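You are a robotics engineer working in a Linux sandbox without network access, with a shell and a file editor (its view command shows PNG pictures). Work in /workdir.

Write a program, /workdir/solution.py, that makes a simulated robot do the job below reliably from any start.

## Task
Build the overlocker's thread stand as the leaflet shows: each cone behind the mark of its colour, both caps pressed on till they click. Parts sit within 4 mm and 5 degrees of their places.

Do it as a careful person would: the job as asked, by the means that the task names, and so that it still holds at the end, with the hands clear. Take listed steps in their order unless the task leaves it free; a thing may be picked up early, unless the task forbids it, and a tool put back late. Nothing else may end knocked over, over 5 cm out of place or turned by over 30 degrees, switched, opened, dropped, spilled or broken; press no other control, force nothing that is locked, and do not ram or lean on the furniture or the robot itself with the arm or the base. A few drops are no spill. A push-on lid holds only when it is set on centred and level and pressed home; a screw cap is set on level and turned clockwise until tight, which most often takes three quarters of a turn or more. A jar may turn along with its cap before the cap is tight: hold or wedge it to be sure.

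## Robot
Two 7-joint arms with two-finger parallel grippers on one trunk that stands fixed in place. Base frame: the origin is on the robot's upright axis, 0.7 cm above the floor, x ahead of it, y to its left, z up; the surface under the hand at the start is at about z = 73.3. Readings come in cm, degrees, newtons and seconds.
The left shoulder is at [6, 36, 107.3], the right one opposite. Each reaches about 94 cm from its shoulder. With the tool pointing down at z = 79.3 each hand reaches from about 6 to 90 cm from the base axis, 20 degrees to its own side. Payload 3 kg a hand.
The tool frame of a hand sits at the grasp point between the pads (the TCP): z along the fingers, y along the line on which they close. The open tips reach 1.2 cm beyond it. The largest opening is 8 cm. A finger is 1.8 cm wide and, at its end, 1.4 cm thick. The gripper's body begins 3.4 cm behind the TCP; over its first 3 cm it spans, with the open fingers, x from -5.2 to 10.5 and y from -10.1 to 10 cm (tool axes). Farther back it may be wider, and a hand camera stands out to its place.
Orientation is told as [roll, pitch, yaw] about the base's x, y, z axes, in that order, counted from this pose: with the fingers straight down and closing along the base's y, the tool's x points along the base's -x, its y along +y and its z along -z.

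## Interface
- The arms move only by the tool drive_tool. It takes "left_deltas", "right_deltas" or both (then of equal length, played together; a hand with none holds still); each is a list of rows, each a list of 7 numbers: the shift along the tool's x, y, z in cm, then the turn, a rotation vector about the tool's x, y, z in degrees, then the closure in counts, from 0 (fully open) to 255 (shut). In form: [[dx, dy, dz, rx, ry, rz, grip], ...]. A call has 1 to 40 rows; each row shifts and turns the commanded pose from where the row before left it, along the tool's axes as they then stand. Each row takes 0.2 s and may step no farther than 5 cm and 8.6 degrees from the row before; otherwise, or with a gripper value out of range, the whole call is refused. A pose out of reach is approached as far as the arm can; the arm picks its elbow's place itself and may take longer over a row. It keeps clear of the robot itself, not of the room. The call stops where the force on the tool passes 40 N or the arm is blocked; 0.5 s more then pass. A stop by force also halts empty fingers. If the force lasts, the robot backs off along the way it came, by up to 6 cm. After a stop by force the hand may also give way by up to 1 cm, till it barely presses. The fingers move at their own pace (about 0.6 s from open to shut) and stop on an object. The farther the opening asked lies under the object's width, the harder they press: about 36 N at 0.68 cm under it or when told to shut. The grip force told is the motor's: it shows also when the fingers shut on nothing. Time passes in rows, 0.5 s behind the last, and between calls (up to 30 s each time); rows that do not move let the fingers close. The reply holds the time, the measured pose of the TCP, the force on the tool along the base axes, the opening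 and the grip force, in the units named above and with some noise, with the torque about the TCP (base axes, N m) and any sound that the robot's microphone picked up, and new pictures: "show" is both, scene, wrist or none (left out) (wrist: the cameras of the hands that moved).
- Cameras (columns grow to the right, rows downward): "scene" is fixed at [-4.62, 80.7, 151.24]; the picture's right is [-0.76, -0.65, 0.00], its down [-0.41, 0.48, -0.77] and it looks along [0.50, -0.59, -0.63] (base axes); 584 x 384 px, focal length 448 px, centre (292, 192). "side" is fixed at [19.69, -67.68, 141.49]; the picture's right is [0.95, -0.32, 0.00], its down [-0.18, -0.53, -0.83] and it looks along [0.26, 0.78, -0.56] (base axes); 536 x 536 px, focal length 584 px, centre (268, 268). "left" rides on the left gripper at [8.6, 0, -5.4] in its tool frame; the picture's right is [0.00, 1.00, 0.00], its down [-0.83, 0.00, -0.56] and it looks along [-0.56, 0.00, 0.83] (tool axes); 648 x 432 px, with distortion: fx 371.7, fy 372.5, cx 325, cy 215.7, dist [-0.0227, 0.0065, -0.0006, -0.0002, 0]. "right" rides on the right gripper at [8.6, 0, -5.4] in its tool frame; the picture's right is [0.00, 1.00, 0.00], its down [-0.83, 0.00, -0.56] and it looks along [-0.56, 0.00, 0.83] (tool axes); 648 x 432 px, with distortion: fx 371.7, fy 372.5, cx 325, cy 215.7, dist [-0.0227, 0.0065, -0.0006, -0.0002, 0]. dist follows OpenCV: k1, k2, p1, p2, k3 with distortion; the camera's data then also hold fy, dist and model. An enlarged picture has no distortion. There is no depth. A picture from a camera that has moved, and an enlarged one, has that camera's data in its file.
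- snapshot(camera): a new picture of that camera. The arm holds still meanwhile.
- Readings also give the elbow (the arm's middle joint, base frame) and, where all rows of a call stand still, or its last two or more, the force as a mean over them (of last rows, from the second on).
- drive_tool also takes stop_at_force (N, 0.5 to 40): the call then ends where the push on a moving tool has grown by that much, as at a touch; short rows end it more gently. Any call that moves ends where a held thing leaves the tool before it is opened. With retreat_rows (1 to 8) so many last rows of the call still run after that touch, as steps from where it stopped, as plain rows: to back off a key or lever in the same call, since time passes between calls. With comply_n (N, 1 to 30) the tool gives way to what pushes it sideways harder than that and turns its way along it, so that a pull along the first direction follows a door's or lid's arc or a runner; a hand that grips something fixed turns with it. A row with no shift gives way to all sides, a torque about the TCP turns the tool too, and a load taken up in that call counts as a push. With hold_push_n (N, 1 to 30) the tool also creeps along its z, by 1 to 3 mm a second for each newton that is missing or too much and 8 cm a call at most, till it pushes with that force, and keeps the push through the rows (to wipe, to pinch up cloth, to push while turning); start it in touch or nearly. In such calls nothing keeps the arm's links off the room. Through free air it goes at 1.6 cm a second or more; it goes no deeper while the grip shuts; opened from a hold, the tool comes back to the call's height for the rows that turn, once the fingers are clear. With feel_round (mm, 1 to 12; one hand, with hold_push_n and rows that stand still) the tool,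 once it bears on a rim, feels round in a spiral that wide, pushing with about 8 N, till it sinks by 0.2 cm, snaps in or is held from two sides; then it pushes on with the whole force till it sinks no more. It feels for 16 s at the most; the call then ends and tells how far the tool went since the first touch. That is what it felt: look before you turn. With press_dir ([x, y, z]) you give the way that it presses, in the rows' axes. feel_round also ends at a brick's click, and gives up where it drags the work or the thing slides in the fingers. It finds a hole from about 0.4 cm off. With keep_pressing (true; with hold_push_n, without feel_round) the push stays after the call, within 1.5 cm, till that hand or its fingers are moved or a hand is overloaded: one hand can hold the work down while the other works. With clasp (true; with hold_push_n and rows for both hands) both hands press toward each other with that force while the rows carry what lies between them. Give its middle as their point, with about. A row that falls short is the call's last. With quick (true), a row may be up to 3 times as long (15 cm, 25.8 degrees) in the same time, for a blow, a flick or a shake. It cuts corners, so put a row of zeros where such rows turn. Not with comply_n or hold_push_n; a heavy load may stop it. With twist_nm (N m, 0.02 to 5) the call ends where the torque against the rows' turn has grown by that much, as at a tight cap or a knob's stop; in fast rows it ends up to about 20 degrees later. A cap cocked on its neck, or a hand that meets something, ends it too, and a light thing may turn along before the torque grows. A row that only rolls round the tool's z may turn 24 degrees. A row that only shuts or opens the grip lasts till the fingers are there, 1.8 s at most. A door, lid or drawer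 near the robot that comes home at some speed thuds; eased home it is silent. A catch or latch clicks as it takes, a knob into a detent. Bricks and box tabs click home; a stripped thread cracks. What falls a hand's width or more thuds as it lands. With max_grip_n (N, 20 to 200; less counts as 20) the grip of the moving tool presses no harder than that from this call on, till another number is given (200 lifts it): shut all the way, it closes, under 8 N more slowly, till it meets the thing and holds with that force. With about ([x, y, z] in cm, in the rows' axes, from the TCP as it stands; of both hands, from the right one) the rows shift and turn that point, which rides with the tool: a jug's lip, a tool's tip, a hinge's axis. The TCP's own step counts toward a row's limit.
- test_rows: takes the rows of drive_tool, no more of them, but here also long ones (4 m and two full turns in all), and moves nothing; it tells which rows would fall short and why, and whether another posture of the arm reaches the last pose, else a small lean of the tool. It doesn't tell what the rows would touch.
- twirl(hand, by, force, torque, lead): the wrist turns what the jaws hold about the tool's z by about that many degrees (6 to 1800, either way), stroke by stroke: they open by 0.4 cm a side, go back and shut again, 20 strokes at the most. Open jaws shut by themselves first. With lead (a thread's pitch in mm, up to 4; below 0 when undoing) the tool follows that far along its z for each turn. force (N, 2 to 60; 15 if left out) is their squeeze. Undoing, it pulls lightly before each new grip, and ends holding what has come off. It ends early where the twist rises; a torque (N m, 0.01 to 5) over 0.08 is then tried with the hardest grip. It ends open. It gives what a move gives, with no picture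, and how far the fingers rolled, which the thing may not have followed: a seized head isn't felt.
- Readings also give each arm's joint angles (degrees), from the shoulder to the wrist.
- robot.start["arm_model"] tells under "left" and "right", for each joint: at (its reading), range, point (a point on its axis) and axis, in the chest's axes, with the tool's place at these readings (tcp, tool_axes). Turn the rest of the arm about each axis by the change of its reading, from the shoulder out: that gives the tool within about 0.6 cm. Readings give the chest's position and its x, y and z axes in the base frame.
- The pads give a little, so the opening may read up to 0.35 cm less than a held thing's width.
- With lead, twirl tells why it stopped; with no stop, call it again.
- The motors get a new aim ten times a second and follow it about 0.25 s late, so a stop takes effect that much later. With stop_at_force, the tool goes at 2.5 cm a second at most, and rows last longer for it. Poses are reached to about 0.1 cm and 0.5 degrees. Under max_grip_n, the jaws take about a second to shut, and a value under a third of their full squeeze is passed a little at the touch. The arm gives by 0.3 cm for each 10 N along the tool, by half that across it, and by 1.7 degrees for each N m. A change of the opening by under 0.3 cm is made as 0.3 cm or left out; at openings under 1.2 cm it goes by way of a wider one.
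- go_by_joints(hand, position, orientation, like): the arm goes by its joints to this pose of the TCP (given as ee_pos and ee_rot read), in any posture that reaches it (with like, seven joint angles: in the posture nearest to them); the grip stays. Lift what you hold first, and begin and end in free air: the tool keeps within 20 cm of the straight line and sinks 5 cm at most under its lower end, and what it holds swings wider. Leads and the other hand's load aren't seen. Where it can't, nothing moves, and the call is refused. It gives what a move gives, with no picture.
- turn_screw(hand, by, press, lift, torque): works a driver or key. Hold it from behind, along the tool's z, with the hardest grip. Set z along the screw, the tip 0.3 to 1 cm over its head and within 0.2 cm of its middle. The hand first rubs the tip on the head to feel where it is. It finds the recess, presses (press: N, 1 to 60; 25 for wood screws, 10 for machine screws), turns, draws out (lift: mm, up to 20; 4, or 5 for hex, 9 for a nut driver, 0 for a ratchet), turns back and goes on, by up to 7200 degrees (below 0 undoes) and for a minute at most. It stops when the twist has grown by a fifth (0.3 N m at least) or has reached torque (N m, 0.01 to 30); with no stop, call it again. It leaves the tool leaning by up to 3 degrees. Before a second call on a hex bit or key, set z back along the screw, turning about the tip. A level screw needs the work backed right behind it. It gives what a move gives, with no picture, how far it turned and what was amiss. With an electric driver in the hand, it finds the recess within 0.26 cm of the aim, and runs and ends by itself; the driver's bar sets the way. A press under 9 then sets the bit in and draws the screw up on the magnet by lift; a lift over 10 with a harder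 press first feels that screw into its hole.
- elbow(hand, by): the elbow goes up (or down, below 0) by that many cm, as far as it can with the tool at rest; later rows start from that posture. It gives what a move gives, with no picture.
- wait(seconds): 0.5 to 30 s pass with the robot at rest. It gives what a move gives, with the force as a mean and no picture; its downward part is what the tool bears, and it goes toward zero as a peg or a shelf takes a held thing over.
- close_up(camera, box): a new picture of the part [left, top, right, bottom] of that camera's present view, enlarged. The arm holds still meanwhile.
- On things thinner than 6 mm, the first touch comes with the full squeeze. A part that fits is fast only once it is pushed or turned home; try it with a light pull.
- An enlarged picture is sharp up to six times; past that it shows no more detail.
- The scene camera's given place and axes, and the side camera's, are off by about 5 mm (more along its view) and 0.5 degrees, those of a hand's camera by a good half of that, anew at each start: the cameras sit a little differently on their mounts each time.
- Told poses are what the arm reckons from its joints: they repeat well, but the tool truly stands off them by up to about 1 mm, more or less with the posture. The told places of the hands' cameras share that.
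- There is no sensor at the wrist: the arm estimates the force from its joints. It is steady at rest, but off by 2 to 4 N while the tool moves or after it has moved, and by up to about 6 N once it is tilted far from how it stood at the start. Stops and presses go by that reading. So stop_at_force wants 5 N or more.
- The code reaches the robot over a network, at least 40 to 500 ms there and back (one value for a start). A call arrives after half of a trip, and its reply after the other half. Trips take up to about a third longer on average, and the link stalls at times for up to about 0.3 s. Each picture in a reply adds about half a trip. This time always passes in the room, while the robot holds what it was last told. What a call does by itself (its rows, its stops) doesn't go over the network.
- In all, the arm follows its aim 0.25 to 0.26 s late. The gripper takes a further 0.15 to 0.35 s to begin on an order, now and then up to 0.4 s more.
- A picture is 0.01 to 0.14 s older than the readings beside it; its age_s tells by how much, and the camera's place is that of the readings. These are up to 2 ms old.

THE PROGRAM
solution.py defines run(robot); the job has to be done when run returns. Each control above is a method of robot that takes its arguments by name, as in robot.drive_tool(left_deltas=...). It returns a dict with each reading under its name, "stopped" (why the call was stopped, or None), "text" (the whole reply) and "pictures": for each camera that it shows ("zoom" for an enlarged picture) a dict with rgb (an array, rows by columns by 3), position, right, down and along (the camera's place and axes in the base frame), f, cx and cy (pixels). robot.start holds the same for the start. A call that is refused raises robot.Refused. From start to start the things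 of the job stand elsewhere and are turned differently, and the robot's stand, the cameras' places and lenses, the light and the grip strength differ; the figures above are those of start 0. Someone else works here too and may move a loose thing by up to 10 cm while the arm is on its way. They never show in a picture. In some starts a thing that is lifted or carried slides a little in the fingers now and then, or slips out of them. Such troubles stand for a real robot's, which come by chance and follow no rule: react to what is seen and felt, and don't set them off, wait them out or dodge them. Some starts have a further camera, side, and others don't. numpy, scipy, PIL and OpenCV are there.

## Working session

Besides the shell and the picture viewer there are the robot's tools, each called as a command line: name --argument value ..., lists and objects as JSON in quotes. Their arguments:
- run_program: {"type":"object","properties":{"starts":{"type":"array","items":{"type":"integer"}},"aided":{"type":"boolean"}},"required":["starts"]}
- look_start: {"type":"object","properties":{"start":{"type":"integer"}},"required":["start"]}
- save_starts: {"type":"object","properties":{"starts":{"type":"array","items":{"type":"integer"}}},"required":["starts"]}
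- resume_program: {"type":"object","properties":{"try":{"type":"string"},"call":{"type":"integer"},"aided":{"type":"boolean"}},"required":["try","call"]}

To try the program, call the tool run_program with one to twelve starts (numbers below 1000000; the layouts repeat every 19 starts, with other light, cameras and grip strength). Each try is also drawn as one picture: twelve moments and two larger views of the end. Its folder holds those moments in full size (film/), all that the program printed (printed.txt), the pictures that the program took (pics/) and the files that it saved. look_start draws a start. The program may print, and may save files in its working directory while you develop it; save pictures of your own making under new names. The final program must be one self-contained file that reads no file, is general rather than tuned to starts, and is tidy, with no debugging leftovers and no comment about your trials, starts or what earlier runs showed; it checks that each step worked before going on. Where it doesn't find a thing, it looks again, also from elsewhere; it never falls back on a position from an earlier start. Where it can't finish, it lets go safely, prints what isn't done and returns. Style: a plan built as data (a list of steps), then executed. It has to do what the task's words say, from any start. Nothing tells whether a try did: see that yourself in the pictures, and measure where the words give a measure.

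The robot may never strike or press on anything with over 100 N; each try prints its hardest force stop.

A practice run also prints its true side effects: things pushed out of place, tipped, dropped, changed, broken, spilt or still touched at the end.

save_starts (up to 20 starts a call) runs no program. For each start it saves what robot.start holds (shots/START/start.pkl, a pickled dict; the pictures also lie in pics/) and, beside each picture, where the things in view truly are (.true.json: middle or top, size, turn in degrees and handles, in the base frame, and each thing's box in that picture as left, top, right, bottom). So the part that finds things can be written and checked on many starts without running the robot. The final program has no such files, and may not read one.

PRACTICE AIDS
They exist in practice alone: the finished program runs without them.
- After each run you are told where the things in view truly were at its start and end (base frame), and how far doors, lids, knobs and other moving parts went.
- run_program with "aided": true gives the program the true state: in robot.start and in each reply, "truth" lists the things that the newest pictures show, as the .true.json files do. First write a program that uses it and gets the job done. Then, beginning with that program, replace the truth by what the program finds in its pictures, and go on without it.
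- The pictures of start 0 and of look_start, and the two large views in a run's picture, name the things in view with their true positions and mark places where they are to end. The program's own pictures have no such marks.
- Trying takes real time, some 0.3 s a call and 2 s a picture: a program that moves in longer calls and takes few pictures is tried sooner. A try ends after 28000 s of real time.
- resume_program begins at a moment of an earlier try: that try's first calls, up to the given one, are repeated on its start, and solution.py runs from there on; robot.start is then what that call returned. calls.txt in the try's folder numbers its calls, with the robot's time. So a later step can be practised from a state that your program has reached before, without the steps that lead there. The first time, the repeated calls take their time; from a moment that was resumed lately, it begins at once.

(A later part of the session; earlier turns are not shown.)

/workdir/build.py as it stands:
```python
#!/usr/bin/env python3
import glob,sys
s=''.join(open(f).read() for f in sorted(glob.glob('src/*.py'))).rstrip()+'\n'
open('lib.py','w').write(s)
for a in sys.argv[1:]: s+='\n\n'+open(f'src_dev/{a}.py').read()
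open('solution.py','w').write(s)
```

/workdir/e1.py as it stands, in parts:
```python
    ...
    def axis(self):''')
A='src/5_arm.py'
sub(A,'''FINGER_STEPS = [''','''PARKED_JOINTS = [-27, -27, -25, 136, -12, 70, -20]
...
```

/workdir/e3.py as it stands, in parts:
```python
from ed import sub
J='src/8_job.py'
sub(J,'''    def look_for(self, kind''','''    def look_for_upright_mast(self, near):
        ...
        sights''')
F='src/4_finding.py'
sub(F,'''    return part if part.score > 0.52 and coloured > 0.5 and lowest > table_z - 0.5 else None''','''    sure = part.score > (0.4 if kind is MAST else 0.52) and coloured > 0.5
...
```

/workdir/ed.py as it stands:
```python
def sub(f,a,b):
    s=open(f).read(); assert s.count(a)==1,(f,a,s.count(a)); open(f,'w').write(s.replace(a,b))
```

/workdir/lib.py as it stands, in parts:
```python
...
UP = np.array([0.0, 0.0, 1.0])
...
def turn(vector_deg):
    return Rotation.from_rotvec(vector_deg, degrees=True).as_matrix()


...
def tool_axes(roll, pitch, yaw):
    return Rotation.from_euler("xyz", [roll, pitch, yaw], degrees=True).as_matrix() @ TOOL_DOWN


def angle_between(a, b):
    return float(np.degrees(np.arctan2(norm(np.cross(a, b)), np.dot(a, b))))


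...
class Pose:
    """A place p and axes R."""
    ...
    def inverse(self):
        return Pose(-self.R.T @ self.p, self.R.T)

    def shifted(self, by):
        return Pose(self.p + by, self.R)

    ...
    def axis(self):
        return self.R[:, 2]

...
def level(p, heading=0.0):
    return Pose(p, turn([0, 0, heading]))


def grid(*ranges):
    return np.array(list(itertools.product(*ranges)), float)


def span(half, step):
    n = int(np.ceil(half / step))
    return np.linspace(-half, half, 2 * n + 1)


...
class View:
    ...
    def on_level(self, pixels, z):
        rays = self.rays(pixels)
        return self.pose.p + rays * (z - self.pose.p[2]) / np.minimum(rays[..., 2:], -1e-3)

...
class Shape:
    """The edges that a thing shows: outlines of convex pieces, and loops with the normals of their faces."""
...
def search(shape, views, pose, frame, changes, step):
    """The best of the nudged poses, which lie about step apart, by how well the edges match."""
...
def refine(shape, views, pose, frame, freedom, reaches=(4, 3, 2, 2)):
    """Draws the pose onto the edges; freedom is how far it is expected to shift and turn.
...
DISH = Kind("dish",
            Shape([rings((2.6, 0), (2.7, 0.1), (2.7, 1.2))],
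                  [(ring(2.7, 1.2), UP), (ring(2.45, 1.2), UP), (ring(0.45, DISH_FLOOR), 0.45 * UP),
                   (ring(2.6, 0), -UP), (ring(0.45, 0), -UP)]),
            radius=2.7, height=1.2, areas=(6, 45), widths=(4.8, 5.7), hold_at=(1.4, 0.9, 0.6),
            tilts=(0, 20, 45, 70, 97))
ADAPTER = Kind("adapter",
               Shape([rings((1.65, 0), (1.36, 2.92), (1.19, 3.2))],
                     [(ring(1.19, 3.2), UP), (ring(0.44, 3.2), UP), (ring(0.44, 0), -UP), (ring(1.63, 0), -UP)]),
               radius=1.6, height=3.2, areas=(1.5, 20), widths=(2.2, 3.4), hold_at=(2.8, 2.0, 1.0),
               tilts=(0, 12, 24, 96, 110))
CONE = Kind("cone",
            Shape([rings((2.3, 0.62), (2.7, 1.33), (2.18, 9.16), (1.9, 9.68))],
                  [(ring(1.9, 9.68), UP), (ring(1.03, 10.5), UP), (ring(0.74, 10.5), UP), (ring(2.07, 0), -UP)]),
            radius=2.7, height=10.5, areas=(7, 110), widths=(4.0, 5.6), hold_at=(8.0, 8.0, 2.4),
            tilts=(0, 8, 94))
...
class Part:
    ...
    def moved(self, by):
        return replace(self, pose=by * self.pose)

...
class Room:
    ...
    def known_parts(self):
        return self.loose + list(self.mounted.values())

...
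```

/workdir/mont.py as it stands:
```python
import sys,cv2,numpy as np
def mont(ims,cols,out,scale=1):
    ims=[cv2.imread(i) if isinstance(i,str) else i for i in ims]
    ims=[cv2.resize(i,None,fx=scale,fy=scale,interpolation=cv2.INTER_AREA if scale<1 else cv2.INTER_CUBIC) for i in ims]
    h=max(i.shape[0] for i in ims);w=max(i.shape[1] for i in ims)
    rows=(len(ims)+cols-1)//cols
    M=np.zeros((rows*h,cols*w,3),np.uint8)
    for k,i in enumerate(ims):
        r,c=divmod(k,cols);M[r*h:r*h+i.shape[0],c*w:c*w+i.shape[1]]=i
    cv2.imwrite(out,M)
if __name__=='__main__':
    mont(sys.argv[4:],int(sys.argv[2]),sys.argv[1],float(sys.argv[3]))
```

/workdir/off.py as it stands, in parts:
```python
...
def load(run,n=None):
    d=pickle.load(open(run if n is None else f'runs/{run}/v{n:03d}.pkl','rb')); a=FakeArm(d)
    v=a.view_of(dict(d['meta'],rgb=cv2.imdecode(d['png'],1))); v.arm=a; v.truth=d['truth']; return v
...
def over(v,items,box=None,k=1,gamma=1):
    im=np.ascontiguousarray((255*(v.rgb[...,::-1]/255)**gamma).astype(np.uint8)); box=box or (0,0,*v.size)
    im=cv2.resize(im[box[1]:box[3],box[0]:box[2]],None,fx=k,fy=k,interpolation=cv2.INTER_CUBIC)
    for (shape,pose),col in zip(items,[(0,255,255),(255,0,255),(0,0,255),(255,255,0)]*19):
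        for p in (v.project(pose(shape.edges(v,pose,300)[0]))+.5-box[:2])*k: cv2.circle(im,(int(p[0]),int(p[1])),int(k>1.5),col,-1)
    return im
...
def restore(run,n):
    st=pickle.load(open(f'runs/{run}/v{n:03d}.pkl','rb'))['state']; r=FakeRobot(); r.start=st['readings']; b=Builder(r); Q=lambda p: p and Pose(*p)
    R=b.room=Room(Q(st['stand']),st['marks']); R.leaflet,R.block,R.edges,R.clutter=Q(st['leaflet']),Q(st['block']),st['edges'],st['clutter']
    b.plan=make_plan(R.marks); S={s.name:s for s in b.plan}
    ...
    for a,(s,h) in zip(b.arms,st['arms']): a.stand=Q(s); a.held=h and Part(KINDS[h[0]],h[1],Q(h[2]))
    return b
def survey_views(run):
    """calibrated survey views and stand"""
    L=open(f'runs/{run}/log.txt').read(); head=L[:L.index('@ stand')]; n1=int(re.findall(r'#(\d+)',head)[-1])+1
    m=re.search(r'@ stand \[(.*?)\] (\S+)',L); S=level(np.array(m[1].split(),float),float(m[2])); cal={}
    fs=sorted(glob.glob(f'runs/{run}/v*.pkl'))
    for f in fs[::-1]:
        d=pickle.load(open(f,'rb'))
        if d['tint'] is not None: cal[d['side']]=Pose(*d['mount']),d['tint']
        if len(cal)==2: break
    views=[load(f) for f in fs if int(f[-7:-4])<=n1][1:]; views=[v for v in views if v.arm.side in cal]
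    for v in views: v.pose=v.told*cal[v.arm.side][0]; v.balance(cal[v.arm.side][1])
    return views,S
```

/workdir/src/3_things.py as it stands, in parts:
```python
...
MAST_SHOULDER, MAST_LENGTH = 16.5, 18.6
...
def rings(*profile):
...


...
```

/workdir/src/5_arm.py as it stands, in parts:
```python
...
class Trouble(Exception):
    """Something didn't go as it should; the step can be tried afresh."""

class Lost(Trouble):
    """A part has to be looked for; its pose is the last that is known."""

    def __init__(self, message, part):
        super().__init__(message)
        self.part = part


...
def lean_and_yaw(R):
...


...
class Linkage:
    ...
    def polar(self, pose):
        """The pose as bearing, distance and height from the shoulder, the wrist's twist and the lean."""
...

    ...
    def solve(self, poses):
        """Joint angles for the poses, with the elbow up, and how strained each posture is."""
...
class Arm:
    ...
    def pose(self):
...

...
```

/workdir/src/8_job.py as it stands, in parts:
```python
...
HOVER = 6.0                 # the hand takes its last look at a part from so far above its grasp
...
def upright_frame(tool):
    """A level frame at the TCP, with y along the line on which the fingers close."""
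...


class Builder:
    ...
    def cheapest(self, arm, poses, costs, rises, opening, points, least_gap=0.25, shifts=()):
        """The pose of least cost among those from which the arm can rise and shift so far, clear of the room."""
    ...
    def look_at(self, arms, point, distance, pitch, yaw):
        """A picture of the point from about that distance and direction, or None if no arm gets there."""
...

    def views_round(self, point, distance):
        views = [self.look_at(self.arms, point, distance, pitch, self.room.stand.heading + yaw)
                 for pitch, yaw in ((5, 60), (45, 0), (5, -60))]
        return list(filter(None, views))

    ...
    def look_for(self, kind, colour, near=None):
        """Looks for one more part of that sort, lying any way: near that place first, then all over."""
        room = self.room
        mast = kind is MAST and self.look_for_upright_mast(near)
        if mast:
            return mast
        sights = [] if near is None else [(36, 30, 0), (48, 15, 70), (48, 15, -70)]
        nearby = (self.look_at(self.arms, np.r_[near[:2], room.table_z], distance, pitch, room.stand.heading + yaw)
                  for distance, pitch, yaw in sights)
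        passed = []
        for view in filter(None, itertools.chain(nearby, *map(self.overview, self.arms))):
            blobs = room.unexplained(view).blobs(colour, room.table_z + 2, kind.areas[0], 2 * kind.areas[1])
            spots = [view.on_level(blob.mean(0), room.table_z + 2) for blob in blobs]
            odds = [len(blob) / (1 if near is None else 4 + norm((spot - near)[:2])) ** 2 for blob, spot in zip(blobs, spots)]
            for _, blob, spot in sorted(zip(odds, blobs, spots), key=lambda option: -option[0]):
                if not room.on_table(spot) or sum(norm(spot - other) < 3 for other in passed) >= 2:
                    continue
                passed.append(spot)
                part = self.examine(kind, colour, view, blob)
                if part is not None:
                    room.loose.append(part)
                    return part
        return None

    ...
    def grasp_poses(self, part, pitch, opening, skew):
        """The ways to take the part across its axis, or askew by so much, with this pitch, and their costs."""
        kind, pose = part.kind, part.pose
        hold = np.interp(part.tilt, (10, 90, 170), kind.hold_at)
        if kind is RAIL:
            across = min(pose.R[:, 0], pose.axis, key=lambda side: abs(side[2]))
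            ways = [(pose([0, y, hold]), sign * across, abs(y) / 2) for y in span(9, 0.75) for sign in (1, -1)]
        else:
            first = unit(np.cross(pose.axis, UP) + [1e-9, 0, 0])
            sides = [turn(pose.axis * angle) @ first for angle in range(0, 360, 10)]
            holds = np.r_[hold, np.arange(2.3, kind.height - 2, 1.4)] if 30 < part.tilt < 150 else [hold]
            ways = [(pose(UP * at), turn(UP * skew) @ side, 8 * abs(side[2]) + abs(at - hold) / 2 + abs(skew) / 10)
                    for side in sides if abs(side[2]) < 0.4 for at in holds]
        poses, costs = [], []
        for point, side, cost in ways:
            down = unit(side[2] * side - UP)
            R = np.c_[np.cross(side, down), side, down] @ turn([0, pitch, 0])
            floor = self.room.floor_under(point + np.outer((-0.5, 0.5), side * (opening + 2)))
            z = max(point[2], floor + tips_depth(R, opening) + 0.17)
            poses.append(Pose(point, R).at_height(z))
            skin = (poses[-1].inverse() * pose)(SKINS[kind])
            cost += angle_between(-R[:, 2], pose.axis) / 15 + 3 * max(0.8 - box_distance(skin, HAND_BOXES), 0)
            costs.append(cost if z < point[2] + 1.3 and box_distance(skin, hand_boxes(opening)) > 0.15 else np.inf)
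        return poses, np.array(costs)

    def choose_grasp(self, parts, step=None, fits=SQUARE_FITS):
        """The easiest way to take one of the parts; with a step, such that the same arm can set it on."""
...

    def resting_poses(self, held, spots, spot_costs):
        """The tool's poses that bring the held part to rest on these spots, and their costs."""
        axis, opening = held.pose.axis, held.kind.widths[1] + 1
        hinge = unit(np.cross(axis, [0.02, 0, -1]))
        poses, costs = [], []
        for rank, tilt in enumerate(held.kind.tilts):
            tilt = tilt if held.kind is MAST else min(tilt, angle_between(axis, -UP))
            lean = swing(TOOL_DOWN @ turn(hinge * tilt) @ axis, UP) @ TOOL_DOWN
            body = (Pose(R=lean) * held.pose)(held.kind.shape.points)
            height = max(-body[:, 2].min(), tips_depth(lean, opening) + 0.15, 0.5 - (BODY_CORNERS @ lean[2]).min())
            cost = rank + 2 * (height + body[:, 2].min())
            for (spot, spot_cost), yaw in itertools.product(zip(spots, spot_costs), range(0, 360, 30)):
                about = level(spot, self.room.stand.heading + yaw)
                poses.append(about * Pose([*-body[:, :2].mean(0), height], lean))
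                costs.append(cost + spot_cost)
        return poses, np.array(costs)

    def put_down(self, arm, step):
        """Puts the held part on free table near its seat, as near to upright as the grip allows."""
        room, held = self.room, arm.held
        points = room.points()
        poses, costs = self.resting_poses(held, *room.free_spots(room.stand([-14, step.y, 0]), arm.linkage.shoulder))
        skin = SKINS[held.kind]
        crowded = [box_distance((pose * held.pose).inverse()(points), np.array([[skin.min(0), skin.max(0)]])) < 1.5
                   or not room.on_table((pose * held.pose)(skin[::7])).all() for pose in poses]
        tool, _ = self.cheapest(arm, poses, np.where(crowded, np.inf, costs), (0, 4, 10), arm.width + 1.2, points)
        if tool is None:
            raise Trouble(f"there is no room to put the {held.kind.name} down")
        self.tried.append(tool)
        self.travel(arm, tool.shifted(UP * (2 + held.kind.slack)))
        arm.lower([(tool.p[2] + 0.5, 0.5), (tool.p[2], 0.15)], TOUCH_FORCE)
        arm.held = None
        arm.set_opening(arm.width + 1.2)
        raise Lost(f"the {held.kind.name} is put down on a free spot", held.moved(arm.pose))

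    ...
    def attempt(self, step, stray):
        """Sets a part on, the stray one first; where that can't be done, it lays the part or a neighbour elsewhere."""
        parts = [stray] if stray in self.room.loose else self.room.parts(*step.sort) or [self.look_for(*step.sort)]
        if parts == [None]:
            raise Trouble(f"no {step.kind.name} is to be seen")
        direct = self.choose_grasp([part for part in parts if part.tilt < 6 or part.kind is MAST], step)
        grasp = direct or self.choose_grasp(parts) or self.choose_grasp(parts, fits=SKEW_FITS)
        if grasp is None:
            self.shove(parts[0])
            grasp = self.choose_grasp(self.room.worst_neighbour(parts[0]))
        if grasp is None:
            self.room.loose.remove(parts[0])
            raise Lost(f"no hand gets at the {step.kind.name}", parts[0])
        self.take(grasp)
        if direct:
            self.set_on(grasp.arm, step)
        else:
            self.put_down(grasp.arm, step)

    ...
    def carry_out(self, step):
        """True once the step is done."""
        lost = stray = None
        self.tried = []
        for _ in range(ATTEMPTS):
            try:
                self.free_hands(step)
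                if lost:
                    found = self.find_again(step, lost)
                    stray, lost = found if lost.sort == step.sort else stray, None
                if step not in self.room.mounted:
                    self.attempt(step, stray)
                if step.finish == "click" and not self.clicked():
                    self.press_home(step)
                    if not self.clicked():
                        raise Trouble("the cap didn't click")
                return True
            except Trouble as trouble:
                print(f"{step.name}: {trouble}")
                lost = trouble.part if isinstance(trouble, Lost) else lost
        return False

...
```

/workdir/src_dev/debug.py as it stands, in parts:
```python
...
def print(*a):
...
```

```bash
cd /workdir && cat > pd.py <<'E'
#!/usr/bin/env python3
# lists put-downs: take, release pose, result
import sys,glob,re
for f in sorted(sum((glob.glob(f'runs/{a}*/log.txt') for a in sys.argv[1].split(',')),[])):
    L=open(f).read().split('\n')
    for i,l in enumerate(L):
        if 'is put down' in l and any(k in l for k in sys.argv[2:]):
            t=[x for x in L[:i] if x.startswith('@ take')][-1]
            m=re.search(r'#(\d+) \S+ (\w+) .*?(\[.*?\]) (\[.*?\])',L[i-1])
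            e=next((x for x in L[i:] if x.startswith('@ examine') and 'None' not in x),'')
            print(f[9:16],re.sub(r' +|open \S+ lean,yaw|\.\d+',' ',t[7:]),'->',m[1],m[3],m[4],'STOP' in L[i-2],re.sub(r'.*truetilt','',e)[:4])
E
chmod +x pd.py; ./pd.py 013 adapter cone cap | sed 's/  */ /g'; grep "^@ stand \[" runs/013_start64/log.txt | cut -c1-60
```

```text
start63 right cone [32 8 76 ] tilt 94 [-0. 12. 0.] 165 cost 6 -> 320 [42.65, 12.79, 78.05] [0.2, 0.3, 14.8] False 94'
start63 left cone [39 12 76 ] tilt 94 [ 0. 24. 0.] 8 cost 5 -> 341 [42.51, 11.3, 79.27] [-0.1, 0.0, -45.7] False 94'
start63 left cone [39 14 76 ] tilt 94 [ 0. 42. 0.] -47 cost 4 -> 361 [41.6, 12.25, 82.3] [-0.2, -51.5, 134.4] False 0')
start63 right cone [34 24 76 ] tilt 94 [-0. 12. 0.] 162 cost 6 -> 418 [42.08, 4.26, 77.68] [0.0, 0.3, 14.5] False 94'
start63 right cone [42 3 76 ] tilt 93 [ 0. 34. 0.] 16 cost 6 -> 438 [43.0, -1.71, 82.28] [0.1, -59.4, -135.8] False 0')
start64 right adapter [59 13 75 ] tilt 95 [-20 23. 0. ] 73 cost 7 -> 197 [54.35, 16.39, 77.35] [0.2, -0.1, 84.6] False 96'
start64 right adapter [53 16 75 ] tilt 95 [-10 23 0. ] 83 cost 5 -> 219 [54.51, 16.84, 76.85] [0.1, 0.1, -125.5] False 96'
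start64 left adapter [54 16 75 ] tilt 95 [-0. 34. 0.] -122 cost 4 -> 242 [54.65, 18.72, 76.58] [0.1, -0.1, -35.2] False 96'
start64 left adapter [55 18 75 ] tilt 95 [ 0. 24. 0.] -43 cost 3 -> 264 [54.58, 18.78, 76.35] [0.3, 0.1, 54.7] False 96'
start64 right adapter [53 19 75 ] tilt 95 [ 0. -0. 0.] 52 cost 7 -> 284 [54.21, 16.81, 75.49] [0.3, 0.0, 145.0] False 96'
start64 right adapter [54 16 75 ] tilt 96 [-10 23 0. ] 143 cost 5 -> 305 [54.42, 16.6, 76.86] [0.1, 0.0, 114.9] False 96'
start64 right adapter [54 16 75 ] tilt 95 [-10 23 0. ] 114 cost 5 -> 327 [54.38, 16.75, 76.82] [-0.3, -0.1, 174.9] False 96'
start64 right adapter [55 -0 75 ] tilt 95 [ 0. -0. 0.] 59 cost 14 -> 367 [54.32, 15.44, 75.49] [0.3, 0.6, -4.9] False 95'
start64 left adapter [54 15 75 ] tilt 95 [10 23 0. ] 42 cost 5 -> 388 [54.5, 18.87, 76.89] [0.2, 0.1, -94.9] False 96'
start64 left adapter [52 18 75 ] tilt 95 [ 0. 42. 0.] -91 cost 2 -> 407 [54.49, 18.76, 76.55] [0.3, -29.3, -95.0] False 0')
start65 left adapter [46 7 74 ] tilt 95 [10 23 0. ] -71 cost 7 -> 200 [36.43, -4.14, 76.08] [-0.2, -0.2, 48.3] False 95'
start65 right adapter [36 -4 74 ] tilt 95 [ 0. 42. 0.] 50 cost 4 -> 221 [36.48, -4.03, 75.71] [0.0, -29.5, -161.7] False 0')
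start65 left cone [51 33 75 ] tilt 93 [ 0. 12. 0.] -22 cost 3 -> 332 [37.75, -4.41, 76.84] [0.0, 0.1, -11.7] False 94'
start65 left cone [34 -3 75 ] tilt 94 [ 0. 42. 0.] -12 cost 5 -> 352 [36.61, -4.11, 81.05] [0.8, -51.5, 137.7] False 0')
start76 left cone [48 44 75 ] tilt 94 [-9 0. 0. ] -177 cost 18 -> 243 [40.53, 21.25, 76.36] [0.1, 0.3, -20.2] False 94'
start76 right cone [37 22 75 ] tilt 94 [ 0. -12. 0.] -20 cost 5 -> 264 [33.29, 22.16, 77.18] [0.0, -0.1, 9.7] False 94'
start76 right cone [35 21 76 ] tilt 94 [10 23 0. ] 73 cost 6 -> 302 [34.38, 23.78, 78.54] [-0.3, 0.2, 99.9] False 94'
start76 right cone [34 21 75 ] tilt 93 [-0. 12. 0.] 100 cost 7 -> 321 [35.71, 23.23, 77.35] [-0.2, -0.3, 39.8] False 94'
start76 left cone [33 20 76 ] tilt 94 [ 0. 42. 0.] 40 cost 4 -> 343 [36.61, 22.7, 81.56] [0.4, -52.0, 129.6] False 0')
start77 left cone [41 33 76 ] tilt 94 [0. 0. 0.] -57 cost 5 -> 260 [45.22, -2.36, 82.1] [0.4, 86.0, -111.9] False 0')
start78 right cone [ 32 -24 77 ] tilt 94 [ 0. 50. 0.] 9 cost 8 -> 311 [42.0, 11.4, 83.47] [0.2, -43.9, -123.2] True 0')
start78 left cap [46 22 75 ] tilt 92 [11 49 0. ] -107 cost 8 -> 510 [41.98, 4.63, 76.62] [0.0, -18.3, 116.9] False 0')
@ stand [68.45  6.43 75.41] -5.09211881129249 ['yellow', 'gr
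```

```bash
cd /workdir && grep -n -E "^@ (examine rail|!! guide)" runs/013_start63/log.txt | head -8 | cut -c1-200; awk '/=== right mast/{f=1} /result right mast/{f=0} f' runs/013_start63/log.txt | grep -E "^@ (grip|take|resting|examine)|STOP" | cut -c1-210 | tail -22
```

```text
708:@ !! guide rail: the rail has slipped out of the fingers
720:@ examine rail cream v683 from 683 to 689 None
724:@ examine rail cream v683 from 689 to 695 (array([58.78, 22.08, 83.58]), 0.74, 'tilt 85.5 err [-1.62  1.38  0.98] truetilt 86')
731:@ !! guide rail: the rail is pushed into the open
739:@ examine rail cream v706 from 706 to 712 None
744:@ examine rail cream v714 from 714 to 720 None
750:@ examine rail cream v724 from 724 to 730 (array([61.09, 20.05, 82.14]), 0.9, 'tilt 85.5 err [ 0.59 -0.55 -0.46] truetilt 86')
755:@ !! guide rail: the rail is pushed into the open
@ take right mast [ 69.51 -12.64  84.13] tilt 0 open 2.7 lean,yaw [0. 0. 0.] 20 cost 4.3
@ resting mast v557 sup 0.79 True tilt 0.0 err [-0.04  0.02  0.03] truetilt 0 moved [-0.05 -0.04  0.  ]
@ examine mast steel v583 from 583 to 587 None
@ examine mast steel v605 from 605 to 611 (array([73.52, -5.59, 77.48]), 0.78, 'tilt 107.3 err [ 0.12  0.11 -0.02] truetilt 107')
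@ take right mast [73.52 -5.59 77.48] tilt 107 open 2.7 lean,yaw [ -0. -12.   0.] -160 cost 17.5
@ resting mast v613 sup 0.93 True tilt 107.3 err [ 0.22  0.12 -0.02] truetilt 107 moved [0.09 0.03 0.  ]
@ grip mast v621 sup 0.87 foot [-9.45  0.01 -0.85] axis [57.07  0.01] tilt 0.3 err [ 0.01 -0.01  0.06] truetilt 0 true-in-tool [-0.25  0.01 -0.02]
@ grip mast v624 sup 0.90 foot [-9.46  0.03 -0.85] axis [57.07 -0.04] tilt 0.1 err [ 0.02 -0.03  0.02] truetilt 0 true-in-tool [-0.22  0.03 -0.  ]
   #628 1598.6 r20 {'stop_at_force': 9.0} [59.16, 2.28, 89.15] [-179.3, 85.1, 130.0] F [1.1, -3.8, 0.5] w 1.09 42.9 q [-2, 65, 28, 76, 56, 96, 48] STOP stopped in row 9 (right hand): the force on the tool chang
@ grip mast v629 sup 0.89 foot [-9.46  0.03 -0.88] axis [57.06 -0.  ] tilt 0.3 err [ 0.09 -0.02  0.05] truetilt 0 true-in-tool [-0.25 -0.03  0.03]
@ grip mast v632 sup 0.89 foot [-9.42  0.02 -0.84] axis [57.08  0.  ] tilt 0.2 err [ 0.08 -0.02  0.02] truetilt 0 true-in-tool [-0.18 -0.03  0.03]
   #635 1603.8 r20 {'stop_at_force': 9.0} [59.13, 2.29, 89.15] [-179.2, 85.1, 130.1] F [0.3, -3.7, 0.5] w 1.09 43.8 q [-2, 65, 28, 76, 56, 96, 48] STOP stopped in row 8 (right hand): the force on the tool chang
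@ grip mast v636 sup 0.90 foot [-9.42  0.01 -0.85] axis [57.07 -0.02] tilt 0.2 err [ 0.04 -0.02  0.09] truetilt 0 true-in-tool [-0.25 -0.02  0.01]
@ grip mast v639 sup 0.88 foot [-9.46  0.03 -0.87] axis [57.06 -0.  ] tilt 0.4 err [ 0.06 -0.03  0.06] truetilt 0 true-in-tool [-0.26  0.    0.03]
   #644 1611.5 r19 {'stop_at_force': 9.0} [59.23, 2.16, 89.16] [-179.2, 85.1, 130.1] F [0.1, -4.4, 1.3] w 1.09 43.1 q [-2, 65, 28, 76, 56, 96, 48] STOP stopped in row 8 (right hand): the force on the tool chang
@ grip mast v645 sup 0.89 foot [-9.44  0.03 -0.9 ] axis [57.05 -0.02] tilt 0.4 err [ 0.06 -0.04  0.07] truetilt 0 true-in-tool [-0.26  0.    0.03]
@ grip mast v648 sup 0.89 foot [-9.47  0.03 -0.88] axis [57.06 -0.02] tilt 0.4 err [ 0.05 -0.05  0.08] truetilt 0 true-in-tool [-0.29  0.02  0.03]
   #651 1616.6 r19 {'stop_at_force': 9.0} [59.03, 2.45, 89.16] [-179.4, 85.2, 129.9] F [0.2, -4.7, 1.4] w 1.09 43.0 q [-2, 65, 28, 76, 56, 96, 48] STOP stopped in row 7 (right hand): the force on the tool chang
@ grip mast v652 sup 0.87 foot [-9.45  0.03 -0.86] axis [57.06 -0.04] tilt 0.3 err [ 0.06 -0.05  0.07] truetilt 0 true-in-tool [-0.26  0.01  0.04]
@ grip mast v656 sup 0.89 foot [-9.45  0.01 -0.86] axis [57.07 -0.05] tilt 0.2 err [ 0.03 -0.06  0.08] truetilt 0 true-in-tool [-0.27  0.02  0.03]
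   #660 1627.0 r20 {'stop_at_force': 9.0} [59.35, 2.38, 85.37] [179.4, 85.0, 128.7] F [-0.2, -4.1, 2.3] w 1.09 42.9 q [-1, 70, 27, 71, 55, 97, 47] STOP stopped in row 20 (right hand): the force on the tool chan
```

```bash
cd /workdir && python3 -c "
from off import *
ims=[over(load('013_start63',n),[]) for n in (683,693,724,728)]
mont(ims,2,'v/a.jpg',0.8)
"; grep -c "pushed into" runs/013_start63/log.txt;  grep "!! guide" runs/013_start63/log.txt | sort | uniq -c
```

```text
3
     11 @ !! guide rail: no rail is to be seen
      1 @ !! guide rail: the rail has slipped out of the fingers
      2 @ !! guide rail: the rail is pushed into the open
```

View /workdir/v/a.jpg

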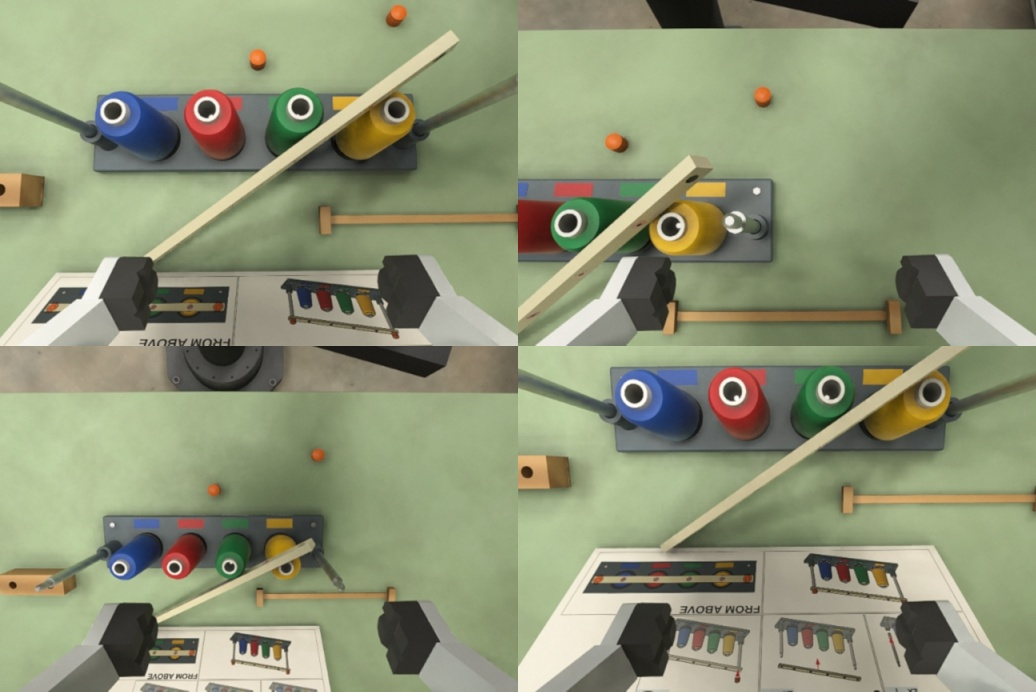

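```bash
cd /workdir && cat > e4.py <<'E'
from ed import sub
J='src/8_job.py'
sub(J,'for y in span(9, 0.75) for sign in (1, -1)]','for y in span(15, 0.75) for sign in (1, -1)]')
sub(J,'''        poses, costs = [], []
        for point, side, cost in ways:''','''        # A hand that sets a part upright leans farther with its camera on top than with the camera below.
        handiest = [0.27 * (part.tilt > 30), 0, -1]
        poses, costs = [], []
        for point, side, cost in ways:''')
sub(J,'angle_between(-R[:, 2], pose.axis) / 15','angle_between(R @ handiest, pose.axis) / 15')
sub(J,'''    def resting_poses(self''','''    def awkwardness(self, part, points):
        """A cost for a part that lies such that no hand can take it from its head's side and set it upright."""
        if not 80 < part.tilt < 100 or part.kind is DISH:
            return 0.0
        x, y, _ = part.pose.axis
        tool = Pose(part.pose(UP * part.kind.hold_at[1]) + UP, tool_axes(0, 42, np.degrees(np.arctan2(y, x))))
        opening = 2 * part.kind.radius + 1.5
        return min(8, *(self.cheapest(arm, [tool], 0, (0, HOVER), opening, points, 1.0)[1] for arm in self.arms))

    def resting_poses(self''')
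sub(J,'''        tool, _ = self.cheapest(arm, poses, np.where(crowded, np.inf, costs), (0, 4, 10), arm.width + 1.2, points)''','''        costs += [np.inf if bad else self.awkwardness(held.moved(pose), points) for pose, bad in zip(poses, crowded)]
        tool, _ = self.cheapest(arm, poses, costs, (0, 4, 10), arm.width + 1.2, points)''')
sub(J,'''        sights = [] if near is None else [(36, 30, 0), (48, 15, 70), (48, 15, -70)]
        nearby = (self.look_at(self.arms, np.r_[near[:2], room.table_z], distance, pitch, room.stand.heading + yaw)
                  for distance, pitch, yaw in sights)
        passed = []
        for view in filter(None, itertools.chain(nearby, *map(self.overview, self.arms))):''','''        nearby = [] if near is None else self.views_over(near)
        all_over = map(self.views_over, room.stand(grid((-14, 8), (0, 35, -35), [0])))
        passed = []
        for view in filter(None, itertools.chain(nearby, *map(self.overview, self.arms), *all_over)):''')
sub(J,'''    def views_round(self''','''    def views_over(self, place):
        room = self.room
        for distance, pitch, yaw in ((36, 30, 0), (48, 15, 70), (48, 15, -70)):
            yield self.look_at(self.arms, np.r_[place[:2], room.table_z], distance, pitch, room.stand.heading + yaw)

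    def views_round(self''')
sub(J,'''        parts = [stray] if stray in self.room.loose else self.room.parts(*step.sort) or [self.look_for(*step.sort)]
        if parts == [None]:
            raise Trouble(f"no {step.kind.name} is to be seen")
''','''        if not self.room.parts(*step.sort) and not any(self.look_for(*step.sort) for _ in range(2)):
            raise Missing(f"no {step.kind.name} is to be seen")
        parts = [stray] if stray in self.room.loose else self.room.parts(*step.sort)
''')
sub(J,'''                lost = trouble.part if isinstance(trouble, Lost) else lost
''','''                if isinstance(trouble, Missing):
                    break
                lost = trouble.part if isinstance(trouble, Lost) else lost
''')
sub('src/5_arm.py','''class Lost(Trouble):''','''class Missing(Trouble):
    """A part is nowhere on the table."""


class Lost(Trouble):''')
E
python3 e4.py; ./build.py; cat > t32.py <<'E'
from off import *
import time,sys
for run,n,kind in (('013_start64',210,ADAPTER),('013_start76',270,CONE)):
    n=min((int(f.split('/v')[-1][:-4]) for f in glob.glob(f'runs/{run}/v*.pkl')),key=lambda k:abs(k-n))
    b=restore(run,n); arm=b.arms[1]; S=b.room.stand
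    arm.held=Part(kind,'white',Pose([0,0,0],turn([0,-90,0]))*Pose([0,0,-kind.hold_at[1]]))
    b.link.readings['right_gripper_width']=2*kind.radius
    def tr(a,g): raise Lost('',a.held.moved(g.shifted(-UP*(2+kind.slack))))
    b.travel=tr; t=time.time()
    try: b.put_down(arm,[s for s in b.plan if s.kind is kind][0])
    except Lost as e: p=e.part
    print(time.time()-t,S.inverse()(p.centre),p.pose.axis@S.R); arm.held=None; b.room.loose.append(p)
    g=b.choose_grasp([p]); print(g.arm.side,g.cost,lean_and_yaw(g.tool.R)[0]@upright_frame(g.tool).R)
E
python3 t32.py
```

```text
3.3339922428131104 [-18.91 -11.16   0.25] [-0.5   0.87 -0.  ]
left 5.509127778549386 [  0. -12.   0.]
1.4216594696044922 [-18.03   5.59   1.3 ] [ 0.87 -0.5  -0.  ]
right 3.9413621537846426 [ -0. -24.   0.]
```

```bash
cd /workdir && ./build.py && cat > lint.py <<'E'
import ast,re,collections
s=open('solution.py').read(); t=ast.parse(s)
words=collections.Counter(re.findall(r'\w+',s))
names=set()
for n in ast.walk(t):
    if isinstance(n,(ast.FunctionDef,ast.ClassDef)): names.add(n.name)
    if isinstance(n,ast.Name) and isinstance(n.ctx,ast.Store): names.add(n.id)
    if isinstance(n,ast.Attribute) and isinstance(n.ctx,ast.Store): names.add(n.attr)
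    if isinstance(n,ast.alias): names.add(n.asname or n.name)
print('once:',[n for n in names if words[n]==1])
for f in ast.walk(t):
    if isinstance(f,ast.FunctionDef):
        st={n.id for n in ast.walk(f) if isinstance(n,ast.Name) and isinstance(n.ctx,ast.Store)}|{a.arg for a in f.args.args}
        ld={n.id for n in ast.walk(f) if isinstance(n,ast.Name) and isinstance(n.ctx,ast.Load)}
        if st-ld-{'_'}: print(f.name,st-ld-{'_'})
L=s.split('\n'); print(len(L),'lines; long:',[(i+1,len(l)) for i,l in enumerate(L) if len(l)>120])
E
python3 lint.py
```

```text
once: ['__mul__', 'run', '__call__']
1892 lines; long: [(448, 121), (675, 123), (829, 121), (850, 124), (1240, 121), (1434, 123), (1466, 126), (1775, 123)]
```

```bash
cd /workdir && awk 'length>120' solution.py
```

```text
            Shape([rings((0.6, 0), (0.6, MAST_SHOULDER)), rings((0.4, MAST_SHOULDER), (0.4, 18.35), (0.2, MAST_LENGTH))],
        parts.append(Part(kind, colour, *refine(shape, views, pose, Pose(pose(middle), pose.R), (0.5, 0.5, 0.5, 8, 8, 2))))
        return level([*self.shoulder[:2], z], bearing) * Pose([distance, 0, 0], turn(polar[4:]) @ tool_axes(0, 0, twist))
            step = np.linalg.solve(slopes @ slopes.transpose(0, 2, 1) + 0.002 * np.eye(7), slopes @ miss[..., None])[..., 0]
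            + [Step(f"{colour} cone", CONE, colour, y, DISH_FLOOR, PIN_HEIGHT, "set") for colour, y in zip(marks, PIN_Y)]
        if part and all(norm(part.centre - other.centre) > 0.8 for other in self.room.known_parts() if other.kind is kind):
            odds = [len(blob) / (1 if near is None else 4 + norm((spot - near)[:2])) ** 2 for blob, spot in zip(blobs, spots)]
        others = (self.look_at(self.arms, stand([0, step.y, step.seat + step.kind.height / 2]), 24, 0, stand.heading + yaw)
```

```bash
cd /workdir && cat > e5.py <<'E'
from ed import sub
sub('src/3_things.py','''Shape([rings((0.6, 0), (0.6, MAST_SHOULDER)), rings(''','''Shape([rings((0.6, 0), (0.6, MAST_SHOULDER)),
                   rings(''')
sub('src/4_finding.py','''        parts.append(Part(kind, colour, *refine(shape, views, pose, Pose(pose(middle), pose.R), (0.5, 0.5, 0.5, 8, 8, 2))))''','''        fit = refine(shape, views, pose, Pose(pose(middle), pose.R), (0.5, 0.5, 0.5, 8, 8, 2))
        parts.append(Part(kind, colour, *fit))''')
sub('src/5_arm.py','''        return level([*self.shoulder[:2], z], bearing) * Pose([distance, 0, 0], turn(polar[4:]) @ tool_axes(0, 0, twist))''','''        tool = Pose([distance, 0, 0], turn(polar[4:]) @ tool_axes(0, 0, twist))
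        return level([*self.shoulder[:2], z], bearing) * tool''')
sub('src/5_arm.py','''            step = np.linalg.solve(slopes @ slopes.transpose(0, 2, 1) + 0.002 * np.eye(7), slopes @ miss[..., None])[..., 0]''','''            stiffness = slopes @ slopes.transpose(0, 2, 1) + 0.002 * np.eye(7)
            step = np.linalg.solve(stiffness, slopes @ miss[..., None])[..., 0]''')
sub('src/7_plan.py','''PIN_HEIGHT, "set") for colour, y''','''PIN_HEIGHT, "set")
               for colour, y''')
J='src/8_job.py'
sub(J,'''        if part and all(norm(part.centre - other.centre) > 0.8 for other in self.room.known_parts() if other.kind is kind):
            return part
        return None
''','''        known = [other.centre for other in self.room.known_parts() if other.kind is kind]
        return part if part and all(norm(part.centre - centre) > 0.8 for centre in known) else None
''')
sub(J,'''            spots = [view.on_level(blob.mean(0), room.table_z + 2) for blob in blobs]
            odds = [len(blob) / (1 if near is None else 4 + norm((spot - near)[:2])) ** 2 for blob, spot in zip(blobs, spots)]
            for _, blob, spot in sorted(zip(odds, blobs, spots), key=lambda option: -option[0]):''','''            spots = [view.on_level(blob.mean(0), room.table_z + 2) for blob in blobs]
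            for blob, spot in sorted(zip(blobs, spots), key=unlikelihood):''')
sub(J,'''near that place first, then all over."""
        room = self.room
''','''near that place first, then all over."""
        def unlikelihood(patch):
            pixels, place = patch
            return (1 if near is None else 4 + norm((place - near)[:2])) ** 2 / len(pixels)

        room = self.room
''')
sub(J,'''        others = (self.look_at(self.arms, stand([0, step.y, step.seat + step.kind.height / 2]), 24, 0, stand.heading + yaw)
                  for yaw in (35, -35))''','''        middle = stand([0, step.y, step.seat + step.kind.height / 2])
        others = (self.look_at(self.arms, middle, 24, 0, stand.heading + yaw) for yaw in (35, -35))''')
E
python3 e5.py; ./build.py; python3 lint.py; cp -r src old/v4
```

```text
once: ['__mul__', 'run', '__call__']
1899 lines; long: []
```

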